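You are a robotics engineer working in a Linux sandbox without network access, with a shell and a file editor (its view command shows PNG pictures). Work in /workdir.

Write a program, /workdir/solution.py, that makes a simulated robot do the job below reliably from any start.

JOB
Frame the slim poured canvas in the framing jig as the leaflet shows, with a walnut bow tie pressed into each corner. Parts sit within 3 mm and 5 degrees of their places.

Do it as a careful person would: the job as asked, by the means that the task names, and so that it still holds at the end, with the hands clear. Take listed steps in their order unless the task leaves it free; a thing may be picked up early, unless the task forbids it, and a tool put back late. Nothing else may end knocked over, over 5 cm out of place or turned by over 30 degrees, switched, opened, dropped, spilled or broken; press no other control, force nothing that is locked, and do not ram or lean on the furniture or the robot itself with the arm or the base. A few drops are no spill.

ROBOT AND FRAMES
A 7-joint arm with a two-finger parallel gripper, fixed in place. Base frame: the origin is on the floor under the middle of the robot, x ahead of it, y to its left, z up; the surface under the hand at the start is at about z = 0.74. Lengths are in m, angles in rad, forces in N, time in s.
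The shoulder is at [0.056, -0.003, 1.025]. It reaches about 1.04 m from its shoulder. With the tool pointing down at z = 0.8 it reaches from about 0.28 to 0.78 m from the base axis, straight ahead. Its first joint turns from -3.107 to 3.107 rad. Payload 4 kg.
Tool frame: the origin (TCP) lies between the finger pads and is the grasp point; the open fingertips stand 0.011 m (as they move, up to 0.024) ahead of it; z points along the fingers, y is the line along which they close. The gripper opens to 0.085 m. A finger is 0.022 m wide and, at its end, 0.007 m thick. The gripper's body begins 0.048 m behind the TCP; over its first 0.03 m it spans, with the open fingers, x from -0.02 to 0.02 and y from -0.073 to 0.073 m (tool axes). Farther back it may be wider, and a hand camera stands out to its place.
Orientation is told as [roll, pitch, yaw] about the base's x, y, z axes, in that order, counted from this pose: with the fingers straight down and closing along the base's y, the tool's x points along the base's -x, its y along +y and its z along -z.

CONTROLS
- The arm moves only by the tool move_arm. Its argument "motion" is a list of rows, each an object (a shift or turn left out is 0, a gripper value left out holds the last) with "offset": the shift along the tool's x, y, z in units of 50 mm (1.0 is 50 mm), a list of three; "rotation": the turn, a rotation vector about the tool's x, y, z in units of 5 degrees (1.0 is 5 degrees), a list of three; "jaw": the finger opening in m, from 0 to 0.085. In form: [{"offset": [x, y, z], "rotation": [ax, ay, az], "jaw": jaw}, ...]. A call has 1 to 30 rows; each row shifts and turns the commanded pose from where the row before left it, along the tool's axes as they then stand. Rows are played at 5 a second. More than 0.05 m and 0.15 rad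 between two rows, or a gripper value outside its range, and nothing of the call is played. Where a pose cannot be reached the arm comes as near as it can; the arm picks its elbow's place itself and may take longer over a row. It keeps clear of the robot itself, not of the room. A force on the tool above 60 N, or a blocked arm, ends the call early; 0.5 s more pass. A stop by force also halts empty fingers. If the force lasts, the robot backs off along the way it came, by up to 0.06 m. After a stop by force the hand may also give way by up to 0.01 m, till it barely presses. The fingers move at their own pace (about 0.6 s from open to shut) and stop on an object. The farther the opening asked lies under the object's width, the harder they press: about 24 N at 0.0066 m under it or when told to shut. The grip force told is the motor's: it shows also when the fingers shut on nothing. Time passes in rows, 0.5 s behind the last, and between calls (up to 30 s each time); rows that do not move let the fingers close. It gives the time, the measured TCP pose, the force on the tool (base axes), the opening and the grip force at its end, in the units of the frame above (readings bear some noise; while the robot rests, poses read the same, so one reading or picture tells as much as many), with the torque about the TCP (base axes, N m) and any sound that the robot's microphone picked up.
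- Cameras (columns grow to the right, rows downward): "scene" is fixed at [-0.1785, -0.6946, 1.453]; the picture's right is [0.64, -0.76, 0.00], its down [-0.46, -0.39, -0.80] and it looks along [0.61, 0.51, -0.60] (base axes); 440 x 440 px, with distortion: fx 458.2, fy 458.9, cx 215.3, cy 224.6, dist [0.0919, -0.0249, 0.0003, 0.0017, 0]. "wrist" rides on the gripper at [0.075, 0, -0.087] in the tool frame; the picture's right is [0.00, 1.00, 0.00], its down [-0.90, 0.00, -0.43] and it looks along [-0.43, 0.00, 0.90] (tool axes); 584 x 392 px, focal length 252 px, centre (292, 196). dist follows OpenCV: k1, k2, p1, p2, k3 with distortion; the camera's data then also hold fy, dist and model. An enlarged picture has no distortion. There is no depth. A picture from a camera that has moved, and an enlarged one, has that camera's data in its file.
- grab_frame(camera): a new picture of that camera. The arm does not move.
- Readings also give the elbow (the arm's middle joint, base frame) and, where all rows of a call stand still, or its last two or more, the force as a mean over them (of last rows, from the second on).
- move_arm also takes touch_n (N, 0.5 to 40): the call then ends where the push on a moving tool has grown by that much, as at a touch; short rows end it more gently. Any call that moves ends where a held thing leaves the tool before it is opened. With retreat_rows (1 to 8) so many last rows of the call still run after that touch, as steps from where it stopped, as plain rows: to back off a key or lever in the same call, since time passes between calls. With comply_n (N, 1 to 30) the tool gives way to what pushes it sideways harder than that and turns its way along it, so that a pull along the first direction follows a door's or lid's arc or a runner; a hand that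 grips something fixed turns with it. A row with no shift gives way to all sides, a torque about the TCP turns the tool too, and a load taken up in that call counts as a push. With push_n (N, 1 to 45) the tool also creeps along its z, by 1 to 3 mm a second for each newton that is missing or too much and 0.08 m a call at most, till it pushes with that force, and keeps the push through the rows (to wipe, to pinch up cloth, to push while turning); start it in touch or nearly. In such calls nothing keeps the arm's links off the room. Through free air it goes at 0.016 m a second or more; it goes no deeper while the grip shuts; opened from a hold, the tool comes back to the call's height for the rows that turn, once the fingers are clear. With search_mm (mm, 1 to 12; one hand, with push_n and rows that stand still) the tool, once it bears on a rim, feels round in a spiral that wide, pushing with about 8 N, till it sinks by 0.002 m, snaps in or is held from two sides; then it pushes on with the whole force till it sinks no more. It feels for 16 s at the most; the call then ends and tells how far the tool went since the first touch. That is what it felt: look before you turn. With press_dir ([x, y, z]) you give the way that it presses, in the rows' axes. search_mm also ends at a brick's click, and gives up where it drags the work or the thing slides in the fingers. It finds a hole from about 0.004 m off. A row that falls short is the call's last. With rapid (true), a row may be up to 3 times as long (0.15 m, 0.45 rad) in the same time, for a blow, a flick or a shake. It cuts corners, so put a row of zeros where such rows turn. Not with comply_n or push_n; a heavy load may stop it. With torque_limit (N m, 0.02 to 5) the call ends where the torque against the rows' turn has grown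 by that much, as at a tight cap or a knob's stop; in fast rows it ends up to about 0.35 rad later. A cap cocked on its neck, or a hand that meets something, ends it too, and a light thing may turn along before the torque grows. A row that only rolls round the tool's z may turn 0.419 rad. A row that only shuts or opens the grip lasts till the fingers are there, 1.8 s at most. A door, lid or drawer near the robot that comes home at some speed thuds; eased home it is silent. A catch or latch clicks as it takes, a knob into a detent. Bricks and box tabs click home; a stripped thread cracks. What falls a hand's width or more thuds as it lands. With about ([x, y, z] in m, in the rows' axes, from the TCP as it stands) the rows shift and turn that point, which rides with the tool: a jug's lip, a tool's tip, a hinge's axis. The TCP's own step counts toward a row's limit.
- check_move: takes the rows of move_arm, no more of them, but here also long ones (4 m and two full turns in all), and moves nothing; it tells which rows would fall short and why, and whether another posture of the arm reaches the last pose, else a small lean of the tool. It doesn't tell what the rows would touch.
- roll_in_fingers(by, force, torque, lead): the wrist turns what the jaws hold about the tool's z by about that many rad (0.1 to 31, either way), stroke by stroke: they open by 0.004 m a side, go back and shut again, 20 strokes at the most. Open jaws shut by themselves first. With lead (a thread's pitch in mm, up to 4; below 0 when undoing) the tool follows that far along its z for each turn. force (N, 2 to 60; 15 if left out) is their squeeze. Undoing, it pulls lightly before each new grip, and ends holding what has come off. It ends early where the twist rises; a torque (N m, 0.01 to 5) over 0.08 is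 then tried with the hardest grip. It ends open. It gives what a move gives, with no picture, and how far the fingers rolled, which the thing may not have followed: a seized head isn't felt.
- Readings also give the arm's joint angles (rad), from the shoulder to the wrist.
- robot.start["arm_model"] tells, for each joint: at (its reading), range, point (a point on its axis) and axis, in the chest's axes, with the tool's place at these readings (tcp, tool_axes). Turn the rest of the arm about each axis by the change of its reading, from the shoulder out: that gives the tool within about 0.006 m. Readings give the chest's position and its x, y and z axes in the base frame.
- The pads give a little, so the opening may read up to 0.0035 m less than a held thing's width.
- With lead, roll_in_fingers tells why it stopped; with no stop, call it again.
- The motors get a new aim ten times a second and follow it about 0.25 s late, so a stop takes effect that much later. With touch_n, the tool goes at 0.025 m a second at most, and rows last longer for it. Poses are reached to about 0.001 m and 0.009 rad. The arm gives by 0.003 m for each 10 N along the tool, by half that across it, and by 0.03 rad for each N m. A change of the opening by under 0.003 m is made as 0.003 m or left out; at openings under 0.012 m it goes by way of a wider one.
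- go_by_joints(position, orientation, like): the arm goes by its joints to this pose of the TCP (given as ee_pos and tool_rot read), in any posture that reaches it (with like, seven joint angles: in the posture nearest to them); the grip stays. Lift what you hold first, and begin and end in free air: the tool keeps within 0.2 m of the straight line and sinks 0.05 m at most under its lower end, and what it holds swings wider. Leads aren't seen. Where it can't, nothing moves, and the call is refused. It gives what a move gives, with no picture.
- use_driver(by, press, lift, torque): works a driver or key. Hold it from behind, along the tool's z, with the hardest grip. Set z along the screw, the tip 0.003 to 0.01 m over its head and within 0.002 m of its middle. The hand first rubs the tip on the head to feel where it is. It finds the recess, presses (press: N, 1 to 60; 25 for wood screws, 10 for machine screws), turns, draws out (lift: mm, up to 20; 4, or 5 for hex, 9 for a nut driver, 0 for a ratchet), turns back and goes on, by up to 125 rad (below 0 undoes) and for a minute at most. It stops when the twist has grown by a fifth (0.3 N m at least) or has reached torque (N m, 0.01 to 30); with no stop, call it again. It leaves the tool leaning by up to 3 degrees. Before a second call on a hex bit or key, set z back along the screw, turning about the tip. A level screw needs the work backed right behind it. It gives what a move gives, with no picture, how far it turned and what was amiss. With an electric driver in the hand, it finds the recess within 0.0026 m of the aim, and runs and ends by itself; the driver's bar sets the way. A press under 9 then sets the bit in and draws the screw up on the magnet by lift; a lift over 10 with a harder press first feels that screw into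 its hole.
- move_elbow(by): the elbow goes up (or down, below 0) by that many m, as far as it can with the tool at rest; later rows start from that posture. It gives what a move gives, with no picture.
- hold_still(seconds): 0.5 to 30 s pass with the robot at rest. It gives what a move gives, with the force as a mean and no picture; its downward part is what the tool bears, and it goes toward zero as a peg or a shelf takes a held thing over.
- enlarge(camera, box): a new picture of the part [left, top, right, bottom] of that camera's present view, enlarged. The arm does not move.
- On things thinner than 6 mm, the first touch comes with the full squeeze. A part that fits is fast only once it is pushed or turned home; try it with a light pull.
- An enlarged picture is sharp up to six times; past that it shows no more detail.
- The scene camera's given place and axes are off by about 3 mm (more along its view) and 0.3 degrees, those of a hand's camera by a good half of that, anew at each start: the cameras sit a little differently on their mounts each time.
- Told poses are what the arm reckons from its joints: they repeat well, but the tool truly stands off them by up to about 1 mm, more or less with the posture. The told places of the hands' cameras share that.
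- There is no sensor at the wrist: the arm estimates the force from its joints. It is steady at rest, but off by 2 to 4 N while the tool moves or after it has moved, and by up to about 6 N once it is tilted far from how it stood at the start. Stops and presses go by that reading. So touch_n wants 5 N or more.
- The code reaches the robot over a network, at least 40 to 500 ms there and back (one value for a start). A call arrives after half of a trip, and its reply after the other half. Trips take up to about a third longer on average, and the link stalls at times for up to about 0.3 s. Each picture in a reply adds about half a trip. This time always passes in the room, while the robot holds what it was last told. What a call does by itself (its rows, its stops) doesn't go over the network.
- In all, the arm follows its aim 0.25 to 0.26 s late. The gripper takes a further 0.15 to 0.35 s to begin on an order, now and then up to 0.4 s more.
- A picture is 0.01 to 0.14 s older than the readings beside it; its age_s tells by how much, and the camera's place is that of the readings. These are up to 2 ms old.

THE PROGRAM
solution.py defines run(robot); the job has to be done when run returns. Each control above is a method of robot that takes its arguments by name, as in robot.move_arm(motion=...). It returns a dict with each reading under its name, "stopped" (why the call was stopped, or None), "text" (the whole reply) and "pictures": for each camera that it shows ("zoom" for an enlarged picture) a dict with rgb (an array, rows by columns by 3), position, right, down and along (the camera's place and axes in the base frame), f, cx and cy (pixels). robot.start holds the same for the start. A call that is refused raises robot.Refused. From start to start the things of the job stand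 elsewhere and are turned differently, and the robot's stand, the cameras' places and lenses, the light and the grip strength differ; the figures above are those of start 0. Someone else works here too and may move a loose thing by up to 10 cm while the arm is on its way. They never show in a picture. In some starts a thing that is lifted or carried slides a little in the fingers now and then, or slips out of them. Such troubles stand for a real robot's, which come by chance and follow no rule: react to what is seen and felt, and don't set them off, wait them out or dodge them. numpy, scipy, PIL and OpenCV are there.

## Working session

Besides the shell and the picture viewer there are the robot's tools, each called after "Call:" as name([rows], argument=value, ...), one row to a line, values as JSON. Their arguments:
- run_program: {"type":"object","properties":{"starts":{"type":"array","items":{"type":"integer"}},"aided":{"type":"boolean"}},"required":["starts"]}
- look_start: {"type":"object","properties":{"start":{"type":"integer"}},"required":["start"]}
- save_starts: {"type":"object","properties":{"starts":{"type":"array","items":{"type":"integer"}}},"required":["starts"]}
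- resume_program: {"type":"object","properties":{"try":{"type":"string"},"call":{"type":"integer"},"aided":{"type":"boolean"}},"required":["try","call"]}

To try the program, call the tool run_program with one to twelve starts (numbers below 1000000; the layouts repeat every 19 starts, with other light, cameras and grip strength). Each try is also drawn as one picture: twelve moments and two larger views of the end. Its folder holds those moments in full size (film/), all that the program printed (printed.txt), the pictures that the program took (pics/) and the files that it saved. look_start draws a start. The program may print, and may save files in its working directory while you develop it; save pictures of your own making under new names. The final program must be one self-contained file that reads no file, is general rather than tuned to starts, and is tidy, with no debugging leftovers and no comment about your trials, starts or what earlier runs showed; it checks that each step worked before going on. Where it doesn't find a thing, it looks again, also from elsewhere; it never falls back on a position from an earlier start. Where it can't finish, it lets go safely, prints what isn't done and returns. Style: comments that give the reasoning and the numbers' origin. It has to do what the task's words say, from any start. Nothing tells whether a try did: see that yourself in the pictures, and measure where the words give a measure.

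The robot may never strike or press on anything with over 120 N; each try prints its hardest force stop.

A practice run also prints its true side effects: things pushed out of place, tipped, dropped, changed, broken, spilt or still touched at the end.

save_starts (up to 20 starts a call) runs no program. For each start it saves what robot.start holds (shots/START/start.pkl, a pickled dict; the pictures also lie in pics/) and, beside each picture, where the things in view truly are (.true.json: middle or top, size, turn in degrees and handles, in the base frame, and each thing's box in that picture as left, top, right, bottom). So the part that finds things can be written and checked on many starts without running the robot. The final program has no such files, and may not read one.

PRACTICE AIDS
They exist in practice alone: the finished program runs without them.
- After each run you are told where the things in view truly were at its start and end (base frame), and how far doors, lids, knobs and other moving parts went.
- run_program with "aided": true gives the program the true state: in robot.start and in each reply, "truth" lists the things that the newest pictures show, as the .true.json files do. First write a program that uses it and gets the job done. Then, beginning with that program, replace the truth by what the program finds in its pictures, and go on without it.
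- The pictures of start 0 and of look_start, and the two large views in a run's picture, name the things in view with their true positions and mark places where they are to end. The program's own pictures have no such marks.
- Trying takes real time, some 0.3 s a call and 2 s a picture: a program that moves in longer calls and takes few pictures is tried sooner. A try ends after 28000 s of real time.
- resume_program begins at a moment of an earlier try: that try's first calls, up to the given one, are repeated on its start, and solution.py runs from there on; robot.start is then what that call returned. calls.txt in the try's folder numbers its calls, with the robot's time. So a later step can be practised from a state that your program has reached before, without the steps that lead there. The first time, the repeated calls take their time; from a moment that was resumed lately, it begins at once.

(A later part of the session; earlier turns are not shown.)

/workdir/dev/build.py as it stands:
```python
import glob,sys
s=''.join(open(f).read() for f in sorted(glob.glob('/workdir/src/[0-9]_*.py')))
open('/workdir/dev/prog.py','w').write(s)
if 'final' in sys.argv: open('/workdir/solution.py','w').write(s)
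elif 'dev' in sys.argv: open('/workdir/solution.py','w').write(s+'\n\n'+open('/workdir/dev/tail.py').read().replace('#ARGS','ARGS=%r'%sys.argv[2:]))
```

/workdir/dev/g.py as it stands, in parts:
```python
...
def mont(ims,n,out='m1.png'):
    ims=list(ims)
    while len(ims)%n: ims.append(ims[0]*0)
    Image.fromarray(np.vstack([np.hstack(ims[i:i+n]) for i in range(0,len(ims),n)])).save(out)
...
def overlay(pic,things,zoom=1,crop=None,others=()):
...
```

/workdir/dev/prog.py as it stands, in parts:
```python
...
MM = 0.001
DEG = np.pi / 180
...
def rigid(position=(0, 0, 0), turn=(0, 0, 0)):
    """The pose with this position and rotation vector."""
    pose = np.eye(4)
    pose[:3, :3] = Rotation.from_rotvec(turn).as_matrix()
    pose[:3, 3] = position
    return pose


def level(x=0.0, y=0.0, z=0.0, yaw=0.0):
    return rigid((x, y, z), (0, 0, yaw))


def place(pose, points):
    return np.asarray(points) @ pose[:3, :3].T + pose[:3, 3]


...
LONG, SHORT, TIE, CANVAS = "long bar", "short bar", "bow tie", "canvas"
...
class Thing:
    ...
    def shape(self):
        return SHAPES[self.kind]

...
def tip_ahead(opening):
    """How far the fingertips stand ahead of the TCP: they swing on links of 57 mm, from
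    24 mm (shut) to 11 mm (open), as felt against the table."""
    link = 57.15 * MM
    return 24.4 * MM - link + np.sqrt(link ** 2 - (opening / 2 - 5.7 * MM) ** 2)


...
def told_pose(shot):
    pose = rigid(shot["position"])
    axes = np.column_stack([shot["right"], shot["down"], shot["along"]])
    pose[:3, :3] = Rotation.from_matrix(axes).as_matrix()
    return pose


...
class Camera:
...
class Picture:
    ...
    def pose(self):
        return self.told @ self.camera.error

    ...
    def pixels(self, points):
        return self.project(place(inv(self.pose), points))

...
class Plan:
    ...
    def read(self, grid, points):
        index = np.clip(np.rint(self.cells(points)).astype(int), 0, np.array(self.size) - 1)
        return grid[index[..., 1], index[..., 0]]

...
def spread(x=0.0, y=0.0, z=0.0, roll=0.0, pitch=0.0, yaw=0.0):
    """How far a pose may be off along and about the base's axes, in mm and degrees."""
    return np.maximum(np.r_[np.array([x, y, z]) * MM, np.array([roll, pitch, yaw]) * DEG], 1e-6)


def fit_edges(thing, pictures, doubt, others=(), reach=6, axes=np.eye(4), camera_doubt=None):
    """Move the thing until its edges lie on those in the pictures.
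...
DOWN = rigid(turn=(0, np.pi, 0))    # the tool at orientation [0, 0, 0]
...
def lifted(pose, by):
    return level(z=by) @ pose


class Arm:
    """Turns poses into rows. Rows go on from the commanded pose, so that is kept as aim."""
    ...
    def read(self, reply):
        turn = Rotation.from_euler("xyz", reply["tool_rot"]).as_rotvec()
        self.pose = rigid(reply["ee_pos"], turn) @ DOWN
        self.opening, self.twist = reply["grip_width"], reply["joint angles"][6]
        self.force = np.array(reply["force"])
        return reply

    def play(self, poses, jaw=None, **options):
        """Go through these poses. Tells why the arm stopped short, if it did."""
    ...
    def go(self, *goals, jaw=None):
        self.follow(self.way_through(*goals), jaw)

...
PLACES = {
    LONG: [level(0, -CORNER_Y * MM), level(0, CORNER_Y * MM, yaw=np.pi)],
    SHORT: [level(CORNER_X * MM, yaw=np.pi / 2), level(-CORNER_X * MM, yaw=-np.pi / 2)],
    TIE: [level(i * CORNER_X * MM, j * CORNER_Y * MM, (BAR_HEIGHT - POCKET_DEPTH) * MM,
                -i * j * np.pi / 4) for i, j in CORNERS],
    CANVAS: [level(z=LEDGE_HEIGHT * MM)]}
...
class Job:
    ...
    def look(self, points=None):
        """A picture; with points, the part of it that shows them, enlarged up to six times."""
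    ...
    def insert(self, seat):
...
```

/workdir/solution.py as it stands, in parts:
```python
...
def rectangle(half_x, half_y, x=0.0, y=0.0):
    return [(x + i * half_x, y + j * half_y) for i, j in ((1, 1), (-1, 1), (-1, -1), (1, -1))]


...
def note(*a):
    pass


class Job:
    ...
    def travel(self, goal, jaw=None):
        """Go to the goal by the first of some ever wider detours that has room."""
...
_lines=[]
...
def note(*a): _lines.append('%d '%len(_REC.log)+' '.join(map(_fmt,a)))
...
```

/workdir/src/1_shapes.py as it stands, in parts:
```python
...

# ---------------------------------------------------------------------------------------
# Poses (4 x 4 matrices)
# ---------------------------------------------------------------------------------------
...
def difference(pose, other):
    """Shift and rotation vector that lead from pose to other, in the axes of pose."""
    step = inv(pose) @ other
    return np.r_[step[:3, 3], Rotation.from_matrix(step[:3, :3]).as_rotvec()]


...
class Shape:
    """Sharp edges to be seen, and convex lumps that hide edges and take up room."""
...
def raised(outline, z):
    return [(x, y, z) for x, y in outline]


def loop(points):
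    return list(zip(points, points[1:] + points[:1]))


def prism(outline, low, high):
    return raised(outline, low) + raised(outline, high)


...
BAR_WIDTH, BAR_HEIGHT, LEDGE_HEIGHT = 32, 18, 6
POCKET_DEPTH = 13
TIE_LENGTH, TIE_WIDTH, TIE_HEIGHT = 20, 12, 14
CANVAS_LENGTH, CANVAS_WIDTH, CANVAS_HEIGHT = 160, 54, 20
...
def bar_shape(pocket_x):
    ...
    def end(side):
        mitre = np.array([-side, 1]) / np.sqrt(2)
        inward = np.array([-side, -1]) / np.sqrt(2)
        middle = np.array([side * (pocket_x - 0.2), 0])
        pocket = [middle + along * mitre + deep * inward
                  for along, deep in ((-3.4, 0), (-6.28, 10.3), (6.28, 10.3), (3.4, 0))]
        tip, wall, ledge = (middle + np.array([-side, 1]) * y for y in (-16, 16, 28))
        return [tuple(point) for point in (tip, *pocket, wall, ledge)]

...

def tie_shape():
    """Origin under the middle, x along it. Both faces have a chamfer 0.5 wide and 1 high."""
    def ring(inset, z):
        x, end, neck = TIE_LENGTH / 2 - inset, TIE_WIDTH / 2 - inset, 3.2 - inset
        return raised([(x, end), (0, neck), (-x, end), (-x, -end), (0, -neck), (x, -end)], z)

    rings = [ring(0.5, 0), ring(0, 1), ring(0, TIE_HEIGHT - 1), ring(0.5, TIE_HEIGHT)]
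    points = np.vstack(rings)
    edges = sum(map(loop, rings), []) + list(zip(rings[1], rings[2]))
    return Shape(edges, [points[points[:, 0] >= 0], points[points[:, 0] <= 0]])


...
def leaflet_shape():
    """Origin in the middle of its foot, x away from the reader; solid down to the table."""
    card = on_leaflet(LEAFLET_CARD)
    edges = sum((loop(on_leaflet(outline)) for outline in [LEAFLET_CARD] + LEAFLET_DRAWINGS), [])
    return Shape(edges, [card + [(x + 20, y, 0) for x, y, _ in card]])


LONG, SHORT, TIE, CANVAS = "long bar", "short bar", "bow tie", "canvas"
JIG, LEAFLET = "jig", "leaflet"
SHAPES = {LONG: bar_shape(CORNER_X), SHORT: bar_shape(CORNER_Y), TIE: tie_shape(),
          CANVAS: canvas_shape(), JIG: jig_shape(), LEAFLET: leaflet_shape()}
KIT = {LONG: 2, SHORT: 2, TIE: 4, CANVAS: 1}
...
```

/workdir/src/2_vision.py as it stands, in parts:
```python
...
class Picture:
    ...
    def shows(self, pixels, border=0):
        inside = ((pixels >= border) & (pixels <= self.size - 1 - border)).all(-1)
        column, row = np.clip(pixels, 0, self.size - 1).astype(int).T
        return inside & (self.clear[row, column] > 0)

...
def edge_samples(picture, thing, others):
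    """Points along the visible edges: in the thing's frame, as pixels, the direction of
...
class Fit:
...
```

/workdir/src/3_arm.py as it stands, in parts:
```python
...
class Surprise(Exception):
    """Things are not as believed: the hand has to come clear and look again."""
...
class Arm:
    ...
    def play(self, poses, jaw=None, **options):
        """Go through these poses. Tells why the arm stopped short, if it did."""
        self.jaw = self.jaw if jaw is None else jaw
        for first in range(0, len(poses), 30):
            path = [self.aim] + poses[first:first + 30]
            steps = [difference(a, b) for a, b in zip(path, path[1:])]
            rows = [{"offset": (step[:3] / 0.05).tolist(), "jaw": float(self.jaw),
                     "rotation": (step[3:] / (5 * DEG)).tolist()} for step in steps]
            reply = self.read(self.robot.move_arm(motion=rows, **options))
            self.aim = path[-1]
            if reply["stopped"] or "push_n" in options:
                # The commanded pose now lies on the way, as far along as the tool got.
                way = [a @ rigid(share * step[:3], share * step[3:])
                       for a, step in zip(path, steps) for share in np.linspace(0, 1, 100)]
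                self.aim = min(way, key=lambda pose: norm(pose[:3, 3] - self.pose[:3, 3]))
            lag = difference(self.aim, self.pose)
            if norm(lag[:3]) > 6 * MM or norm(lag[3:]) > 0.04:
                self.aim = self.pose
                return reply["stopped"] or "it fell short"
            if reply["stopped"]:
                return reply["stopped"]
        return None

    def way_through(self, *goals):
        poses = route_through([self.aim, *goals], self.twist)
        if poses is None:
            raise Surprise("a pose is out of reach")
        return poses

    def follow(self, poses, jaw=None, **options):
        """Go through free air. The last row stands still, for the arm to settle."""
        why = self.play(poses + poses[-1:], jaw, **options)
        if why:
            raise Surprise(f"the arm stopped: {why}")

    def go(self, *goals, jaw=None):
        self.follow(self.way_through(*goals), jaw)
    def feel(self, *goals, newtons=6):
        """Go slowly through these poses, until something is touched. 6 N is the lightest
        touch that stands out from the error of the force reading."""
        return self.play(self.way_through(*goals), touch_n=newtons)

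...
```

```bash
cd /workdir && cat > dev/lg.py <<'E'
import sys,pickle,cv2,numpy as np
sys.path.insert(0,'/workdir/dev'); import g
def load(run): return pickle.load(open(f'/workdir/runs/{run}/log.pkl','rb'))
if __name__=='__main__':
    L=load(sys.argv[2])['log']
    if sys.argv[1]=='p':   # pictures by 1-based call number
        ims=[]
        for n in sys.argv[4:]:
            p=list(L[int(n)-1][2]['pictures'].values())[0]; im=cv2.resize(cv2.imdecode(p['rgb'],1),(584,392)); cv2.putText(im,n,(4,20),0,.7,(255,255,0),2); ims.append(im)
        g.mont(ims,int(sys.argv[3]),'/workdir/m1.png')
    else:
        for n in range(int(sys.argv[3]),int(sys.argv[4])+1):
            name,k,r=L[n-1]; k=dict(k); m=k.pop('motion',None)
            tot=np.sum([x['offset'] for x in m],0)*50 if m else ''
            print(n,name,k,len(m) if m else '',np.round(tot,2) if m else '',*[r.get(a) for a in ('time_s','ee_pos','force','grip_width')],(r.get('stopped') or '')[:(400 if sys.argv[1]=='T' else 22)])
E
python dev/lg.py t 011_start0 121 128; python dev/lg.py T 011_start0 160 162;  python dev/lg.py t 011_start0 219 239; python dev/lg.py p 011_start0 3 122 127 159 163 171 179 187 222 230 233 285 293
```

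```text
121 move_arm {} 2 [-0.02 -0.   11.  ] 223.8 [0.5901, -0.2276, 0.8162] [-0.7, -0.2, 1.7] 0.0202 
122 enlarge {'camera': 'wrist', 'box': [238, 183, 347, 256]}   None None None None 
123 move_arm {} 2 [-0.02  0.38 11.49] 225.7 [0.5892, -0.2275, 0.8046] [-0.6, 0.0, 0.8] 0.0202 
124 move_arm {} 2 [ 1.87 -0.01  0.02] 226.9 [0.5909, -0.2298, 0.8048] [-0.5, 0.7, 0.0] 0.0202 
125 move_arm {} 2 [-0.93 -0.44 -0.01] 228.2 [0.5905, -0.2288, 0.8049] [-0.3, 0.0, -0.1] 0.0202 
126 move_arm {'touch_n': 12} 1 [-0.09  0.    9.  ] 229.4 [0.5908, -0.229, 0.8016] [-4.3, 1.9, 10.4] 0.0202 
127 enlarge {'camera': 'wrist', 'box': [243, 198, 341, 264]}   None None None None 
128 move_arm {} 2 [ -0.07   0.12 -15.01] 231.1 [0.5901, -0.2286, 0.8101] [0.3, 0.5, -0.5] 0.0202 
160 move_arm {} 2 [ 0.42  0.89 11.68] 284.5 [0.59, -0.2283, 0.8035] [-0.1, 1.0, 0.0] 0.0202 
161 move_arm {} 2 [1.4  0.09 0.01] 285.8 [0.5909, -0.2295, 0.8037] [0.6, 0.4, -1.0] 0.0202 
162 move_arm {'touch_n': 12} 1 [-0.04  0.04  9.  ] 287.5 [0.5914, -0.2298, 0.8035] [0.0, 0.4, 0.0] 0.0202 stopped in row 1: the force on the tool changed by as much as was asked; the commanded pose now lies on the row's line, as far along as the tool got
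219 move_arm {} 2 [-0.31 -0.43 -0.  ] 362.7 [0.4996, -0.032, 0.8036] [-1.2, -0.4, 1.0] 0.0202 
220 move_arm {} 2 [-0.24 -0.36 -0.  ] 363.9 [0.4997, -0.0306, 0.8037] [-1.0, -1.1, 1.0] 0.0202 
221 move_arm {'touch_n': 12} 1 [ 0.02 -0.11  9.  ] 365.1 [0.5, -0.0304, 0.7999] [-2.4, 0.0, 11.0] 0.0202 
222 enlarge {'camera': 'wrist', 'box': [244, 200, 343, 267]}   None None None None 
223 move_arm {} 2 [ -1.52   2.12 -20.97] 366.9 [0.4978, -0.0313, 0.816] [0.1, -0.2, -1.1] 0.0202 
224 enlarge {'camera': 'wrist', 'box': [234, 185, 345, 259]}   None None None None 
225 move_arm {} 2 [ 0.9  -0.16 11.6 ] 368.7 [0.4977, -0.0319, 0.8041] [-0.9, 0.8, -0.2] 0.0202 
226 move_arm {} 2 [ 2.08 -1.66 -0.02] 369.9 [0.501, -0.0317, 0.804] [-1.1, 0.5, -1.0] 0.0202 
227 move_arm {} 2 [-0.12  0.81  0.  ] 371.2 [0.5004, -0.0327, 0.8044] [-0.1, 0.7, -0.9] 0.0202 
228 move_arm {} 2 [-0.46 -0.32  0.  ] 372.4 [0.5004, -0.0327, 0.8043] [-0.1, 0.9, -0.8] 0.0202 
229 move_arm {'touch_n': 12} 1 [ 0.08 -0.03  9.  ] 373.7 [0.4994, -0.0316, 0.7951] [-0.9, 0.9, -0.7] 0.0202 
230 enlarge {'camera': 'wrist', 'box': [240, 204, 343, 273]}   None None None None 
231 move_arm {} 1 [0. 0. 0.] 375.6 [0.5, -0.0317, 0.7955] [-0.2, 1.0, -0.8] 0.032 
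232 move_arm {} 2 [ -0.17   0.07 -20.  ] 376.8 [0.5002, -0.0315, 0.815] [-0.9, 0.0, -1.2] 0.032 
233 enlarge {'camera': 'wrist', 'box': [243, 185, 341, 251]}   None None None None 
234 move_arm {} 1 [0. 0. 0.] 379.0 [0.5001, -0.0315, 0.815] [-0.9, 0.2, -1.2] 0.0 
235 move_arm {'touch_n': 6} 2 [-3.09  1.03 35.11] 381.0 [0.4985, -0.0308, 0.7961] [-0.1, -1.4, 0.8] 0.0 stopped in row 2: the 
236 move_arm {'touch_n': 15} 1 [-1.43  0.48 15.78] 382.5 [0.4985, -0.0306, 0.7961] [0.2, -0.2, 1.3] 0.0 stopped in row 1: the 
237 move_arm {'touch_n': 25} 1 [-1.43  0.48 15.78] 384.2 [0.4982, -0.0305, 0.796] [-1.4, -0.5, 3.1] 0.0 stopped in row 1: the 
238 move_arm {'touch_n': 40} 1 [-1.41  0.48 15.62] 385.6 [0.4983, -0.0305, 0.7951] [-7.9, 0.5, 33.2] 0.0 
239 move_arm {} 2 [  0.53  -0.44 -25.01] 386.9 [0.497, -0.0303, 0.8043] [0.0, -0.1, -0.1] 0.0 
```

View /workdir/m1.png

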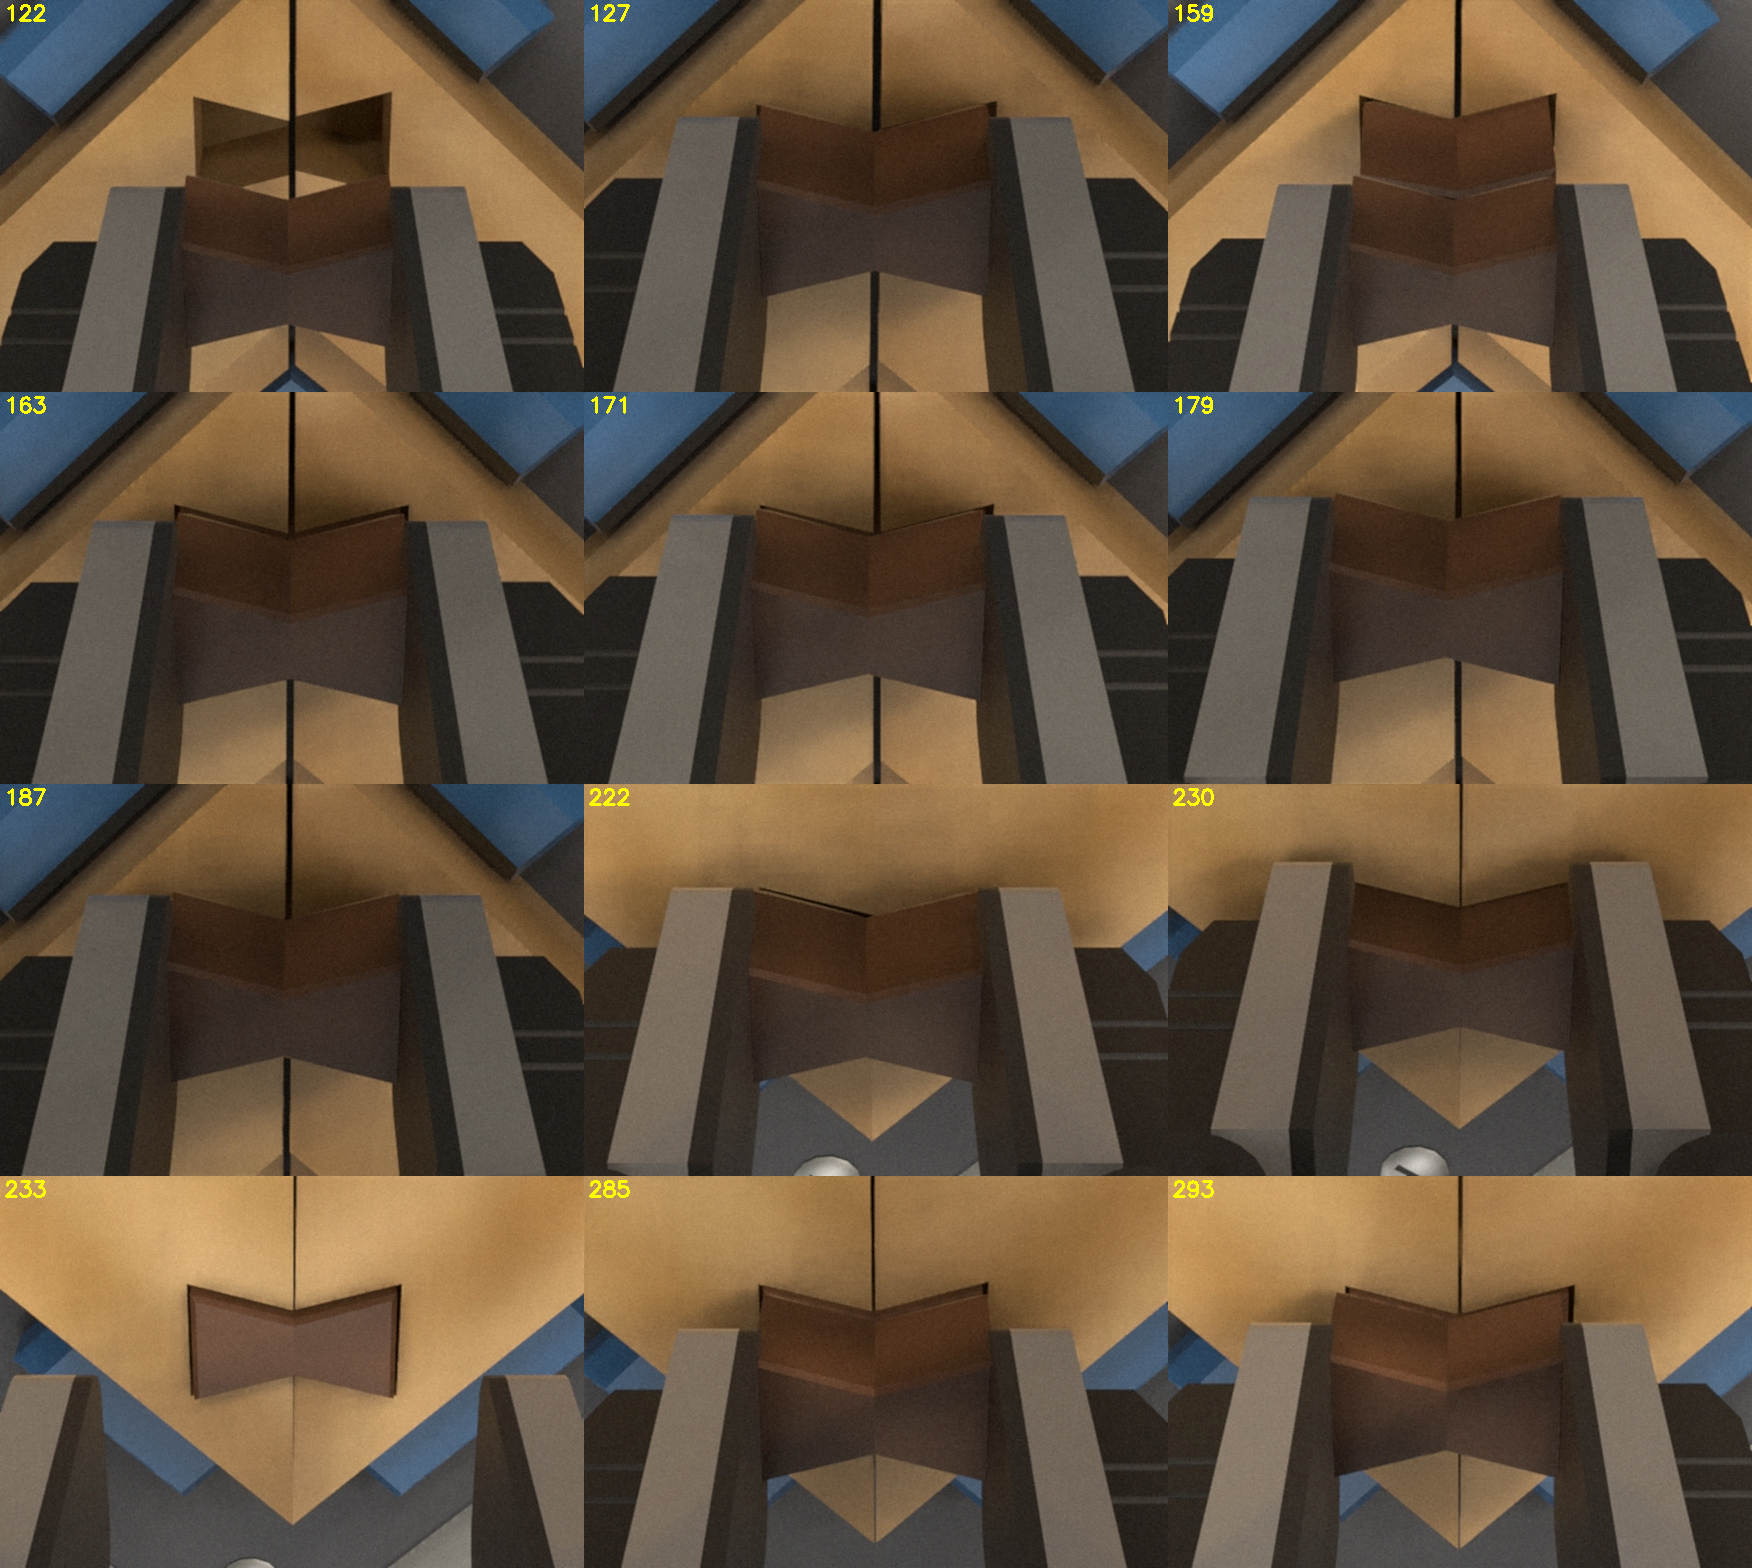

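```bash
cd /workdir && cat src/1_shapes.py src/3_arm.py > solution.py && cat >> solution.py <<'E'

def run(robot):
    arm=Arm(robot); out=[]; rng=np.random.default_rng(0)
    def err(): return (arm.pose[:3,3]-arm.aim[:3,3])*1e3
    def f(v): return ' '.join('%5.1f'%x for x in v)
    base=level(.42,.0,.86,135*DEG)@DOWN
    arm.go(level(.42,0,1.0,135*DEG)@DOWN); arm.go(base)
    base=level(.56,-.05,.86,135*DEG)@DOWN; arm.go(base)
    for name,back,kw in (('up6',(0,0,6),{}),('up6side3',(0,3,6),{}),('up12side6',(0,6,12),{}),('slow',(0,4,8),{'touch_n':20})):
        out.append(name)
        for i in range(6):
            p=level(*rng.normal(0,.0006,2))@base
            arm.go(level(*np.array(back)*MM)@p); e0=err()
            arm.play([p,p],**kw); e1=err()
            arm.play([lifted(p,-.002)]*2,**kw); e2=err()
            arm.play([lifted(p,-.005)]*2,**kw); e3=err()
            out.append(' | '.join(map(f,(e0,e1,e2,e3))))
    out.append('steps')
    for d in ((1,0,0),(0,1,0),(0,0,1)):
        for s in (1,-1):
            o=[]
            for i in range(8):
                arm.play([level(*np.array(d)*s*.4*MM)@arm.aim]*2); o.append(err())
            out.append(f'{d}{s} '+' | '.join(map(f,o)))
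    out.append('hold'); o=[]
    for i in range(4): arm.read(robot.hold_still(seconds=1)); o.append(err())
    out.append(' | '.join(map(f,o)))
    open('notes.txt','w').write('\n'.join(out)+'\n')
E
cat > dev/t_pocket.py <<'E'
import sys; sys.path.insert(0,'dev')
import g,lg
from prog import *
D=lg.load('011_start0'); L=D['log']
def shot(n):
    p=dict(list(L[n-1][2]['pictures'].values())[0]); p['rgb']=cv2.imdecode(p['rgb'],1); return p
st=D['start']; T=rigid(st['ee_pos'],Rotation.from_euler('xyz',st['tool_rot']).as_rotvec())@DOWN
e=np.array([-0.13,0.58,2.72,-0.94,0.72,0.69])*1e-3
cam=Camera(inv(T)@told_pose(st['pictures']['wrist']),rigid(e[:3],e[3:]),np.array([150,150,150.]))
J=level(.5451,-.1301,.752,89.97*DEG)
if __name__=='__main__':
  ims=[]
  for n in (122,208):
    P=Picture(shot(n),cam,.0202); tip=P.tool[:3,3]
    bars=sorted([Thing(k,J@p) for k in (LONG,SHORT) for p in PLACES[k]],key=lambda b:norm(b.middle-tip))[:2]
    held=Thing(TIE,P.tool@DOWN@level(z=-.0075-tip_ahead(.02),yaw=np.pi/2))
    for b in bars: b.pose=fit_edges(b,[P],spread(1.5,1.5,yaw=.3),[o for o in bars if o is not b]+[held],reach=16).pose
    held.pose=fit_edges(held,[P],spread(3,.7,.01,.5,1,1),reach=16,axes=P.tool).pose
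    im=g.overlay(P,bars+[held],2)
    for b in bars:
        for z,c in ((6,(255,0,0)),(4,(0,255,255))):
            E=b.shape.edges[[1,2,3,7,8,9]].copy(); E[...,2]=z*MM
            for a in P.pixels(place(b.pose,E)): cv2.line(im,*[tuple(np.round(x*2+.5).astype(int)) for x in a],c,1)
    ims.append(im[60:,250:950])
  g.mont(ims,2)
E
python dev/t_pocket.py
```

```text
(no output)
```

Call:
run_program(starts=[0])

```text
start 0: the program ran to its end; ended at 197 s after 151 calls; force stops 0; side effects: none; picture: runs/012_start0/film.png
truly, at the start (base frame, m): long frame bar middle [0.417, 0.209, 0.749], turned -39.0 degrees; short frame bar middle [0.346, -0.338, 0.749], turned -150.0 degrees; long frame bar middle [0.564, 0.214, 0.749], turned -89.0 degrees; short frame bar middle [0.35, -0.171, 0.749], turned 121.0 degrees; walnut bow tie middle [0.359, -0.551, 0.747], turned 46.0 degrees; walnut bow tie middle [0.483, -0.378, 0.747], turned -106.0 degrees; walnut bow tie middle [0.434, -0.508, 0.747], turned 2.0 degrees; walnut bow tie middle [0.524, -0.459, 0.747], turned 69.0 degrees; slim poured canvas middle [0.662, 0.223, 0.75], turned -111.0 degrees
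truly, at the end (base frame, m): long frame bar middle [0.417, 0.209, 0.749], turned -39.0 degrees; short frame bar middle [0.346, -0.338, 0.749], turned -150.0 degrees; long frame bar middle [0.564, 0.214, 0.749], turned -89.0 degrees; short frame bar middle [0.35, -0.171, 0.749], turned 121.0 degrees; walnut bow tie middle [0.359, -0.551, 0.747], turned 46.0 degrees; walnut bow tie middle [0.483, -0.378, 0.747], turned -106.0 degrees; walnut bow tie middle [0.434, -0.508, 0.747], turned 2.0 degrees; walnut bow tie middle [0.524, -0.459, 0.747], turned 69.0 degrees; slim poured canvas middle [0.662, 0.223, 0.75], turned -111.0 degrees; frame leaflet middle [0.798, -0.251, 0.873], turned -91.0 degrees
```

View /workdir/m1.png

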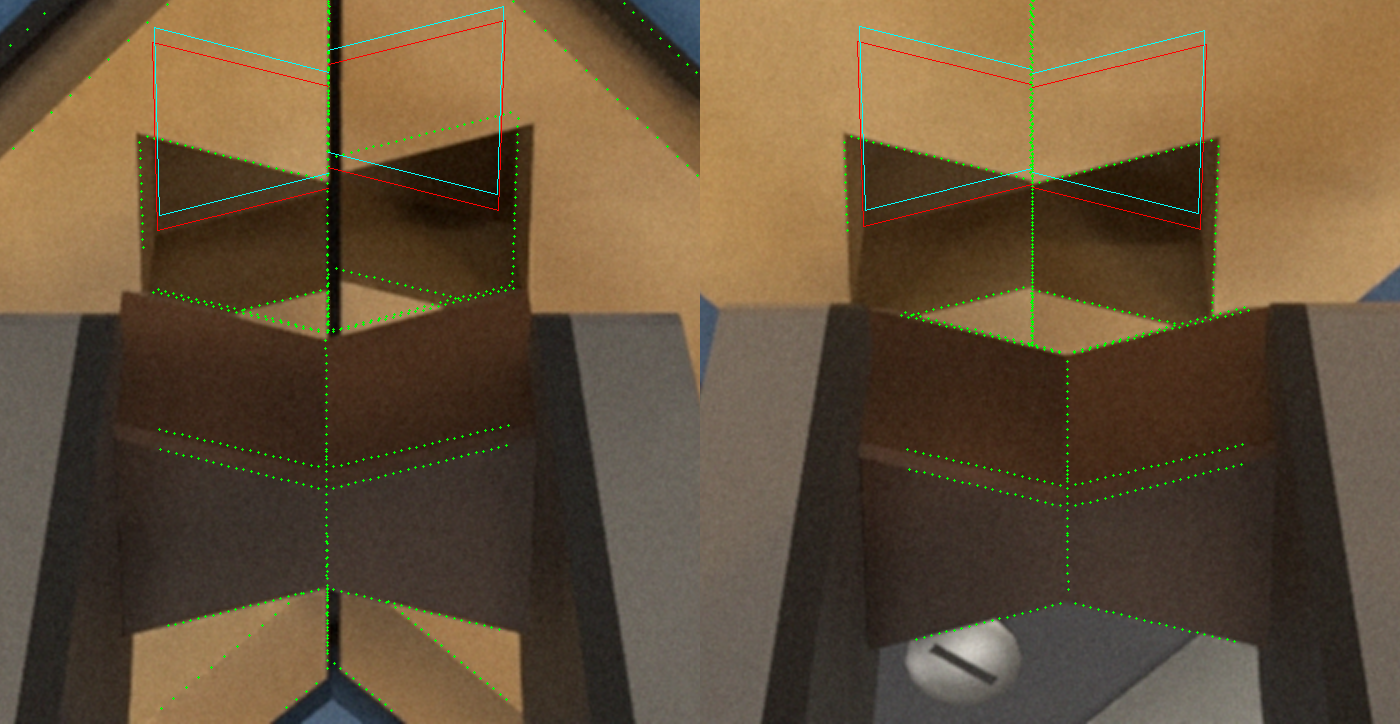

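```bash
cd /workdir && cat runs/012_start0/notes.txt
```

```text
up6
 -0.6   0.4   0.6 |  -0.4   0.5   0.5 |  -0.5   0.5   0.7 |   0.0   0.5   0.5
 -0.2  -0.4   0.4 |   0.1   0.0   0.8 |   0.1  -0.1   0.6 |   0.2  -0.2   0.6
  0.0   0.6   0.9 |  -0.6  -0.4   0.3 |  -0.6  -0.1   0.7 |  -0.5  -0.4   0.7
 -0.6   0.2   0.4 |   0.1   0.2   0.9 |   0.0   0.4   0.6 |  -0.5  -0.3   0.3
 -0.5   0.5   1.0 |  -0.5  -0.0   0.7 |  -0.4   0.1   0.8 |   0.1  -0.0   0.6
 -0.1   0.3   0.7 |  -0.7  -0.3   0.4 |  -0.5  -0.2   0.4 |  -0.5  -0.1   0.4
up6side3
 -0.0   0.3   1.1 |  -0.3  -0.1   0.8 |  -0.2   0.1   0.9 |  -0.1  -0.2   0.7
 -0.3   0.0   0.8 |  -0.1  -0.4   0.4 |   0.1   0.1   0.8 |  -0.1   0.0   0.6
 -0.7   0.1   1.0 |  -0.4  -0.0   0.1 |  -0.1   0.1   0.6 |   0.3   0.1   0.5
 -0.3   0.2   0.9 |  -0.3   0.1   0.7 |  -0.3  -0.0   0.8 |  -0.2   0.2   0.8
 -0.8   0.4   0.7 |  -0.6  -0.2   0.2 |  -0.3  -0.0   1.1 |   0.1  -0.0   0.8
  0.1   0.9   0.3 |  -0.2   0.1   0.7 |   0.1   0.4   0.6 |   0.1   0.4   0.2
up12side6
 -0.3   0.6   0.8 |   0.4   0.4   0.5 |   0.2   0.3   0.4 |   0.3   0.4   0.1
 -0.3   0.4   0.6 |  -0.5   0.5   0.2 |  -0.3   0.4   0.6 |  -0.3   0.6   0.5
 -0.7   0.5   0.4 |   0.2   0.1   0.3 |   0.3   0.4   0.3 |   0.1   0.7   0.7
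 -0.8   0.7   0.6 |  -0.5   0.8   0.5 |  -0.2   0.7   0.1 |  -0.1   0.8   0.2
 -0.1   0.4   0.8 |  -0.3   0.1   0.9 |  -0.2   0.3   1.0 |  -0.1   0.4   0.7
 -0.0   0.7   1.2 |  -0.5   0.3   0.8 |  -0.5   0.4   0.7 |  -0.4   0.4   0.6
slow
 -0.2   0.7   0.5 |  -0.5   0.7   0.7 |  -0.4   0.9   0.8 |  -0.0   1.0   0.7
 -0.7   0.8   0.7 |  -0.4   0.4   0.1 |  -0.3   0.5   0.6 |   0.1   0.6   0.3
 -0.1   0.9   0.8 |  -0.3   0.9   0.7 |   0.1   1.2   0.3 |  -0.2   1.2   0.5
 -0.3   0.9   0.7 |  -0.5   0.2   0.6 |  -0.4   0.5   0.7 |  -0.2   0.7   0.4
 -0.5   0.5   0.9 |  -0.5   0.7   1.1 |  -0.1   0.9   0.8 |  -0.3   0.8   0.4
 -0.7   0.7   0.4 |  -0.4   1.0   0.7 |  -0.6   1.1   0.8 |  -0.1   1.2   0.3
steps
(1, 0, 0)1  -0.4   1.1   0.5 |  -0.1   0.3   0.5 |   0.0   1.3   0.5 |  -0.4   1.3   0.6 |  -0.8   1.3   0.6 |   0.3   1.1   0.7 |  -0.1   1.0   0.8 |  -0.5   1.0   0.7
(1, 0, 0)-1  -0.1   1.0   0.7 |   0.3   1.0   0.7 |   0.3   0.8   0.8 |   0.7   0.9   0.5 |  -0.3   0.7   0.7 |   0.1   0.7   0.6 |   0.5   0.7   0.6 |  -0.4   1.2   0.5
(0, 1, 0)1  -0.4   0.7   0.5 |   0.2   0.9   0.6 |  -0.5   1.4   0.7 |  -0.5   1.0   0.7 |  -0.5   0.6   0.7 |  -0.5   1.4   0.7 |  -0.5   1.0   0.7 |  -0.5   0.6   0.7
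(0, 1, 0)-1  -0.5   1.0   0.7 |  -0.5   1.4   0.7 |  -0.6   0.3   0.5 |  -0.6   0.7   0.5 |  -0.6   1.2   0.5 |   0.2   0.5   0.7 |  -0.8   0.7   0.6 |  -0.7   0.9   0.8
(0, 0, 1)1  -0.7   1.0   0.3 |  -0.4   0.9   1.0 |  -0.4   0.9   0.5 |  -0.4   0.9   0.1 |  -0.6   0.9   0.7 |  -0.6   0.9   0.2 |  -0.5   0.8   1.0 |  -0.5   0.9   0.5
(0, 0, 1)-1  -0.5   0.9   0.9 |  -0.6   0.7   0.4 |  -0.6   0.7   0.9 |  -0.6   0.8   1.3 |  -0.7   1.0   0.4 |  -0.7   1.0   0.9 |  -0.4   0.9   0.2 |  -0.4   0.9   0.8
hold
 -0.4   0.9   0.7 |  -0.4   0.9   0.7 |  -0.4   0.9   0.7 |  -0.4   0.9   0.7
```

```bash
cd /workdir
python - <<'E'
s=open('src/1_shapes.py').read()
s=s.replace('POCKET_DEPTH = 13\n','POCKET_DEPTH = 12\n# Half a pocket\'s rim, as (into the bar, along the mitre).\nPOCKET_RIM = [(0, -3.4), (10.3, -6.28), (10.3, 6.28), (0, 3.4)]\n')
s=s.replace('''        pocket = [middle + along * mitre + deep * inward
                  for along, deep in ((-3.4, 0), (-6.28, 10.3), (6.28, 10.3), (3.4, 0))]''','''        pocket = [middle + deep * inward + along * mitre for deep, along in POCKET_RIM]''')
s=s.replace('''def tie_shape():''','''def pocket_shape():
    """One bar's half of a pocket, in the frame of the tie that sits in it."""
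    return Shape(loop(raised(POCKET_RIM, POCKET_DEPTH))[:3], [prism(POCKET_RIM, 0, POCKET_DEPTH)])


def tie_shape():''')
s=s.replace('JIG, LEAFLET = "jig", "leaflet"','JIG, LEAFLET, POCKET = "jig", "leaflet", "pocket"').replace('LEAFLET: leaflet_shape()}','LEAFLET: leaflet_shape(),\n          POCKET: pocket_shape()}')
open('src/1_shapes.py','w').write(s)
s=open('src/2_vision.py').read()
a=s.index('# ---------------------------------------------------------------------------------------\n# Finding things')
s=s[:a]+'''def locate(thing, picture, doubt, others=(), axes=np.eye(4)):
    """Like fit_edges, where the edges may be too far off to be told from their neighbours:
    poses all over the doubt are tried first, for the one whose edges lie on steep slopes."""
    points, pixels, along, _ = edge_samples(picture, thing, others)
    if len(points) < 12:
        return Fit(thing.pose, 0.0, len(points))
    some = slice(None, None, len(points) // 200 + 1)
    arms, across = points[some] @ thing.pose[:3, :3].T, along[some, ::-1] * (1, -1)

    def projected(steps):
        turns = Rotation.from_rotvec(steps[:, 3:] @ axes[:3, :3].T).as_matrix()
        shifts = thing.pose[:3, 3] + steps[:, :3] @ axes[:3, :3].T
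        return picture.pixels(arms @ turns.transpose(0, 2, 1) + shifts[:, None])

    # A grid out to twice the doubt, with steps that move the edges by a few pixels.
    spans = np.sqrt((((projected(np.diag(2 * doubt)) - pixels[some]) * across).sum(2) ** 2).mean(1))
    stride = 2.0
    while np.prod(2 * (spans // stride) + 1) > 8000:
        stride *= 1.2
    grid = np.array(list(itertools.product(
        *(np.arange(-n, n + 1) * 2 / max(n, 1) for n in spans // stride))))
    there = projected(grid * doubt)
    column, row = np.clip(np.rint(there), 0, picture.size - 1).astype(int).transpose(2, 0, 1)
    slope_x, slope_y = (
        ndimage.gaussian_filter(picture.rgb, (stride / 2, stride / 2, 0), order)[row, column]
        for order in ((0, 1, 0), (1, 0, 0)))
    steep = np.sqrt(norm(slope_x * across[:, :1] + slope_y * across[:, 1:], axis=2))
    shown = picture.shows(there.reshape(-1, 2), border=3).reshape(steep.shape)
    merit = (steep * shown).sum(1) / (shown.sum(1) + 0.3 * len(arms))
    best = grid[(merit * np.exp(-0.01 * (grid ** 2).sum(1))).argmax()] * doubt
    pose = rigid(turn=axes[:3, :3] @ best[3:]) @ thing.pose
    pose[:3, 3] = thing.pose[:3, 3] + axes[:3, :3] @ best[:3]
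    return fit_edges(Thing(thing.kind, pose), [picture], doubt, others, 2 * stride, axes)


'''+s[a:]
open('src/2_vision.py','w').write(s)
E
python dev/build.py; cat > dev/t_pocket2.py <<'E'
import sys,time; sys.path.insert(0,'dev')
from t_pocket import *
ims=[]
for n in (122,208,216,224,213+1,222):
    P=Picture(shot(n),cam,.0202); tip=P.tool[:3,3]
    seat=min([J@p for p in PLACES[TIE]],key=lambda p:norm(p[:3,3]-tip))
    h0=Thing(TIE,P.tool@DOWN@level(z=-.0075-tip_ahead(.02),yaw=np.pi/2))
    t=time.time(); f=locate(h0,P,spread(3,.7,.1,.3,1,.7),axes=P.tool); held=Thing(TIE,f.pose)
    print(n,'held',round(f.support,2),(difference(h0.pose,f.pose)*np.repeat([1e3,57.3],3)).round(2),round(time.time()-t,2))
    H=[]
    for y in (0,np.pi):
        h=Thing(POCKET,seat@level(yaw=y)); f=locate(h,P,spread(1.2,1.2),[held]); H.append(Thing(POCKET,f.pose)); print('  ',round(f.support,2),f.seen,(place(inv(seat),f.pose[:3,3])*1e3).round(2))
    ims.append(g.overlay(P,H+[held],1.5)[:560,180:700])
g.mont(ims,3)
E
python dev/t_pocket2.py
```

```text
122 held 0.65 [-0.38  0.57 -0.02 -0.24  0.01 -0.1 ] 0.07
   0.84 49 [0.37 0.45 0.  ]
   0.94 52 [-0.64 -0.1   0.  ]
208 held 0.69 [-0.42 -1.29 -0.01 -0.44  0.09  0.07] 0.05
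   0.88 52 [0.35 0.49 0.  ]
   1.0 64 [0.28 0.73 0.  ]
216 held 0.72 [-0.42 -1.24 -0.04  0.34  0.11  0.31] 0.05
   0.98 51 [0.19 0.55 0.  ]
   1.0 63 [0.14 0.79 0.  ]
224 held 0.66 [-0.43 -1.48 -0.01 -0.5  -0.06 -0.28] 0.05
   0.98 52 [0.45 0.23 0.  ]
   0.95 66 [0.37 0.46 0.  ]
214 held 0.62 [-0.4  -1.35 -0.03 -0.33  0.16  0.13] 0.07
   1.0 24 [ 0.52 -0.18 -0.  ]
   1.0 28 [ 0.88 -0.14  0.  ]
222 held 0.62 [-0.38 -1.45 -0.01 -0.27 -0.08 -0.33] 0.07
   1.0 26 [ 0.36  0.32 -0.  ]
   1.0 23 [-0.37  0.36 -0.  ]
```

View /workdir/m1.png

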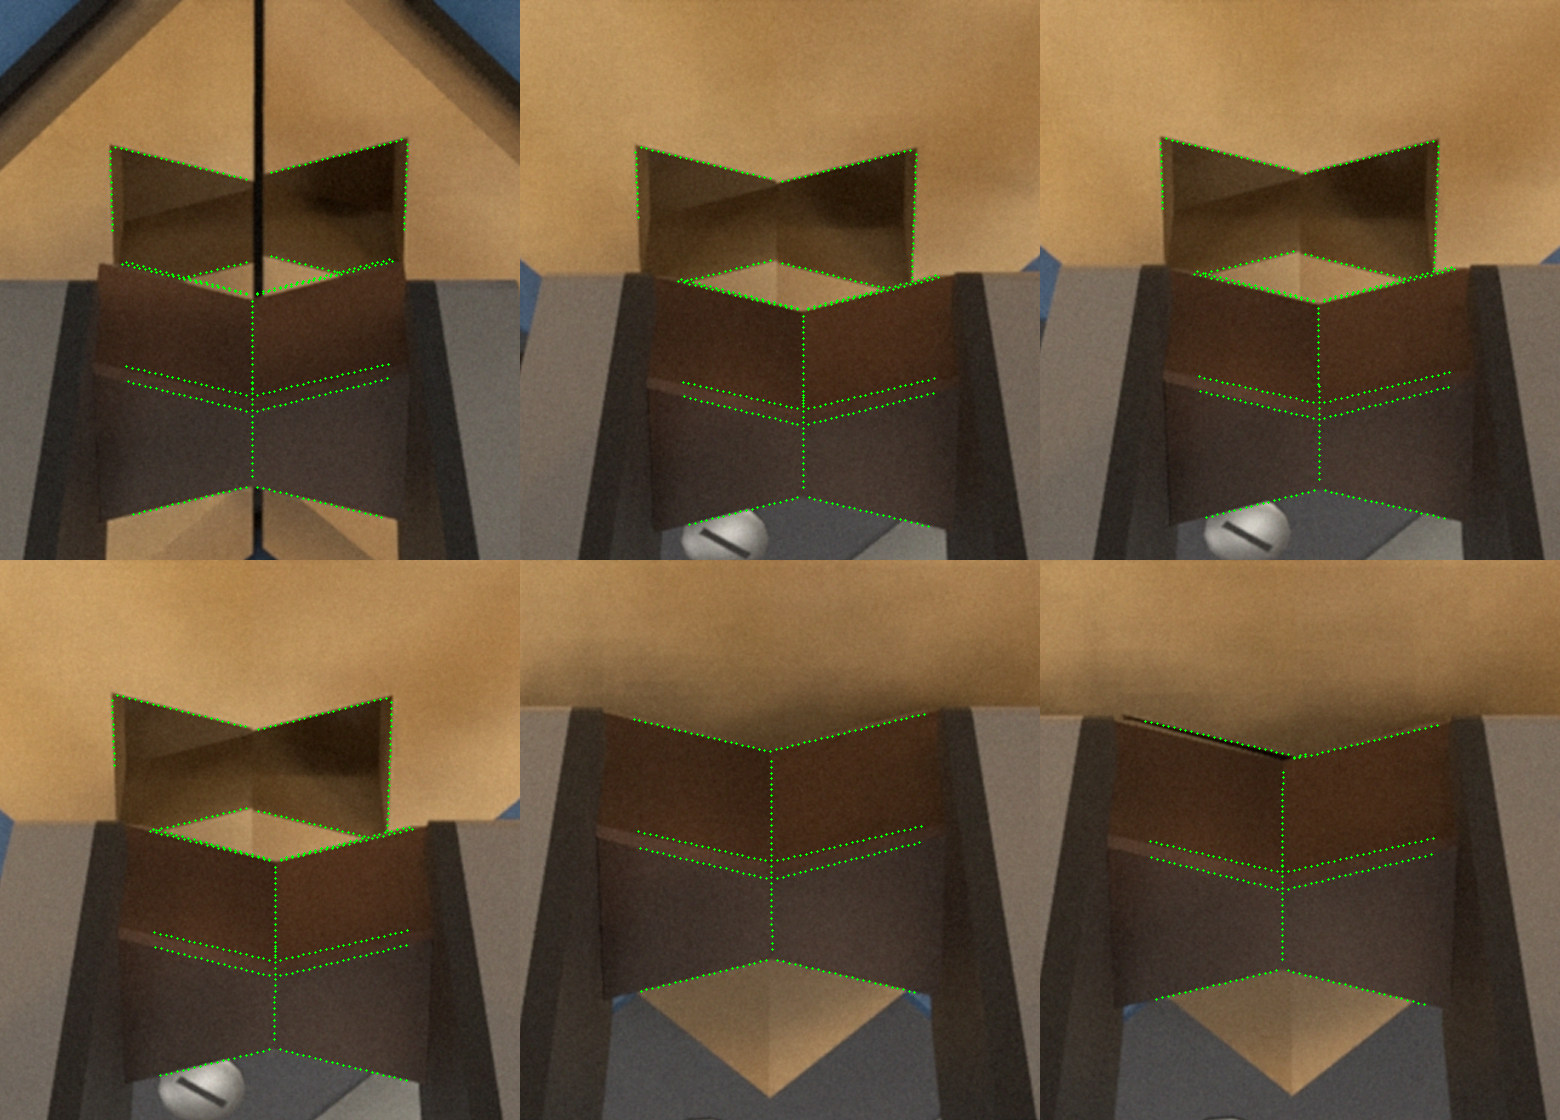

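```bash
cd /workdir && python - <<'E'
s=open('src/3_arm.py').read()
a=s.index('            if reply["stopped"] or "push_n"'); b=s.index('    def way_through')
s=s[:a]+'''            if reply["stopped"]:
                # The commanded pose now lies on the way, as far along as the tool got.
                way = [a @ rigid(share * step[:3], share * step[3:])
                       for a, step in zip(path, steps) for share in np.linspace(0, 1, 100)]
                self.aim = min(way, key=lambda pose: norm(pose[:3, 3] - self.pose[:3, 3]))
                return reply["stopped"]
        return None

'''+s[b:]
s=s.replace('''        if why:
            raise Surprise(f"the arm stopped: {why}")
''','''        # The joints stick and slip by 0.5 mm; a greater lag means that the aim was lost track of.
        lag = difference(self.aim, self.pose)
        if norm(lag[:3]) > 1.8 * MM or norm(lag[3:]) > 0.02:
            self.aim = self.pose
        if why:
            raise Surprise(f"the arm stopped: {why}")
''')
open('src/3_arm.py','w').write(s)
s=open('dev/build.py').read()
s=s.replace("%sys.argv[2:]))","%(['']+sys.argv[2:]))+(open('/workdir/dev/exp.py').read() if 'exp' in sys.argv else ''))")
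open('dev/build.py','w').write(s)
E
cat > dev/exp.py <<'E'
def insert(self, seat):
    arm = self.arm
    target = self.jig.pose @ seat
    rim = POCKET_DEPTH * MM
    self.travel(lifted(target, rim + 25 * MM) @ inv(self.held.pose))
    arm.go(lifted(target, rim + 14 * MM) @ inv(self.held.pose))
    self.look(place(target, prism(rectangle(0.02, 0.012), rim, rim)))
    def measure():
        arm.go(lifted(target, rim + 20 * MM) @ inv(self.held.pose))
        picture = self.look(np.vstack([place(arm.pose @ self.held.pose, self.held.shape.corners), place(target, prism(rectangle(0.014, 0.008), rim, rim))]))
        h=Thing(TIE,picture.tool@self.held.pose); f=locate(h,picture,spread(2,.7,.05,.3,1,.7),axes=picture.tool)
        self.held.pose=inv(picture.tool)@f.pose
        H=[place(inv(target),locate(Thing(POCKET,target@level(yaw=y)),picture,spread(1.2,1.2),[Thing(TIE,f.pose)]).pose[:3,3]) for y in (0,np.pi)]
        note('held',f.support,difference(h.pose,f.pose)*np.repeat([1e3,57.3],3),H[0][:2]*1e3,H[1][:2]*1e3)
        return target@rigid(np.mean(H,0))
    for mode,off in [('f',(0,0)),('f',(0,.4)),('f',(0,-.4)),('f',(0,.8)),('f',(0,-.8)),('f',(.8,0)),('f',(-.8,0)),('f',(0,0)),('s',(0,0)),('s',(0,1)),('s',(0,-1)),('s',(1.3,.7)),('s',(-1,-1.5)),('s',(0,2))]:
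        t=measure(); goal=lifted(t,rim+1.5*MM)@level(*np.array(off)*MM)
        arm.go(goal@inv(self.held.pose))
        for k in range(5):
            e=(arm.pose@self.held.pose-goal)[:2,3]
            if norm(e)<.3*MM: break
            arm.go(level(*-e*.7,(-1)**k*.5*MM)@arm.aim)
        o=lambda: difference(lifted(t,rim),arm.pose@self.held.pose)[[0,1,2,5]]*(1e3,1e3,1e3,57.3)
        o0=o(); t0=_REC.log[-1][2]['time_s']
        if mode=='f': why=arm.feel(lifted(arm.aim,-4*MM),lifted(arm.aim,-8*MM),newtons=12)
        else: why=arm.play([arm.aim]*3,push_n=10,search_mm=2)
        note(mode,off,k,o0,o(),arm.force,_REC.log[-1][2]['time_s']-t0,str(why)[:25])
        if mode=='s': _lines.append('     '+_REC.log[-1][2]['text'].replace('\n','|')[-330:]); arm.aim=arm.pose
        arm.go(lifted(arm.aim,12*MM))
    raise SystemExit
Job.insert=insert
E
python dev/build.py dev /workdir/runs/011_start0/log.pkl 122 exp; tail -n 90 solution.py | grep ARGS=
```

```text
ARGS=['', '/workdir/runs/011_start0/log.pkl', '122', 'exp']
```

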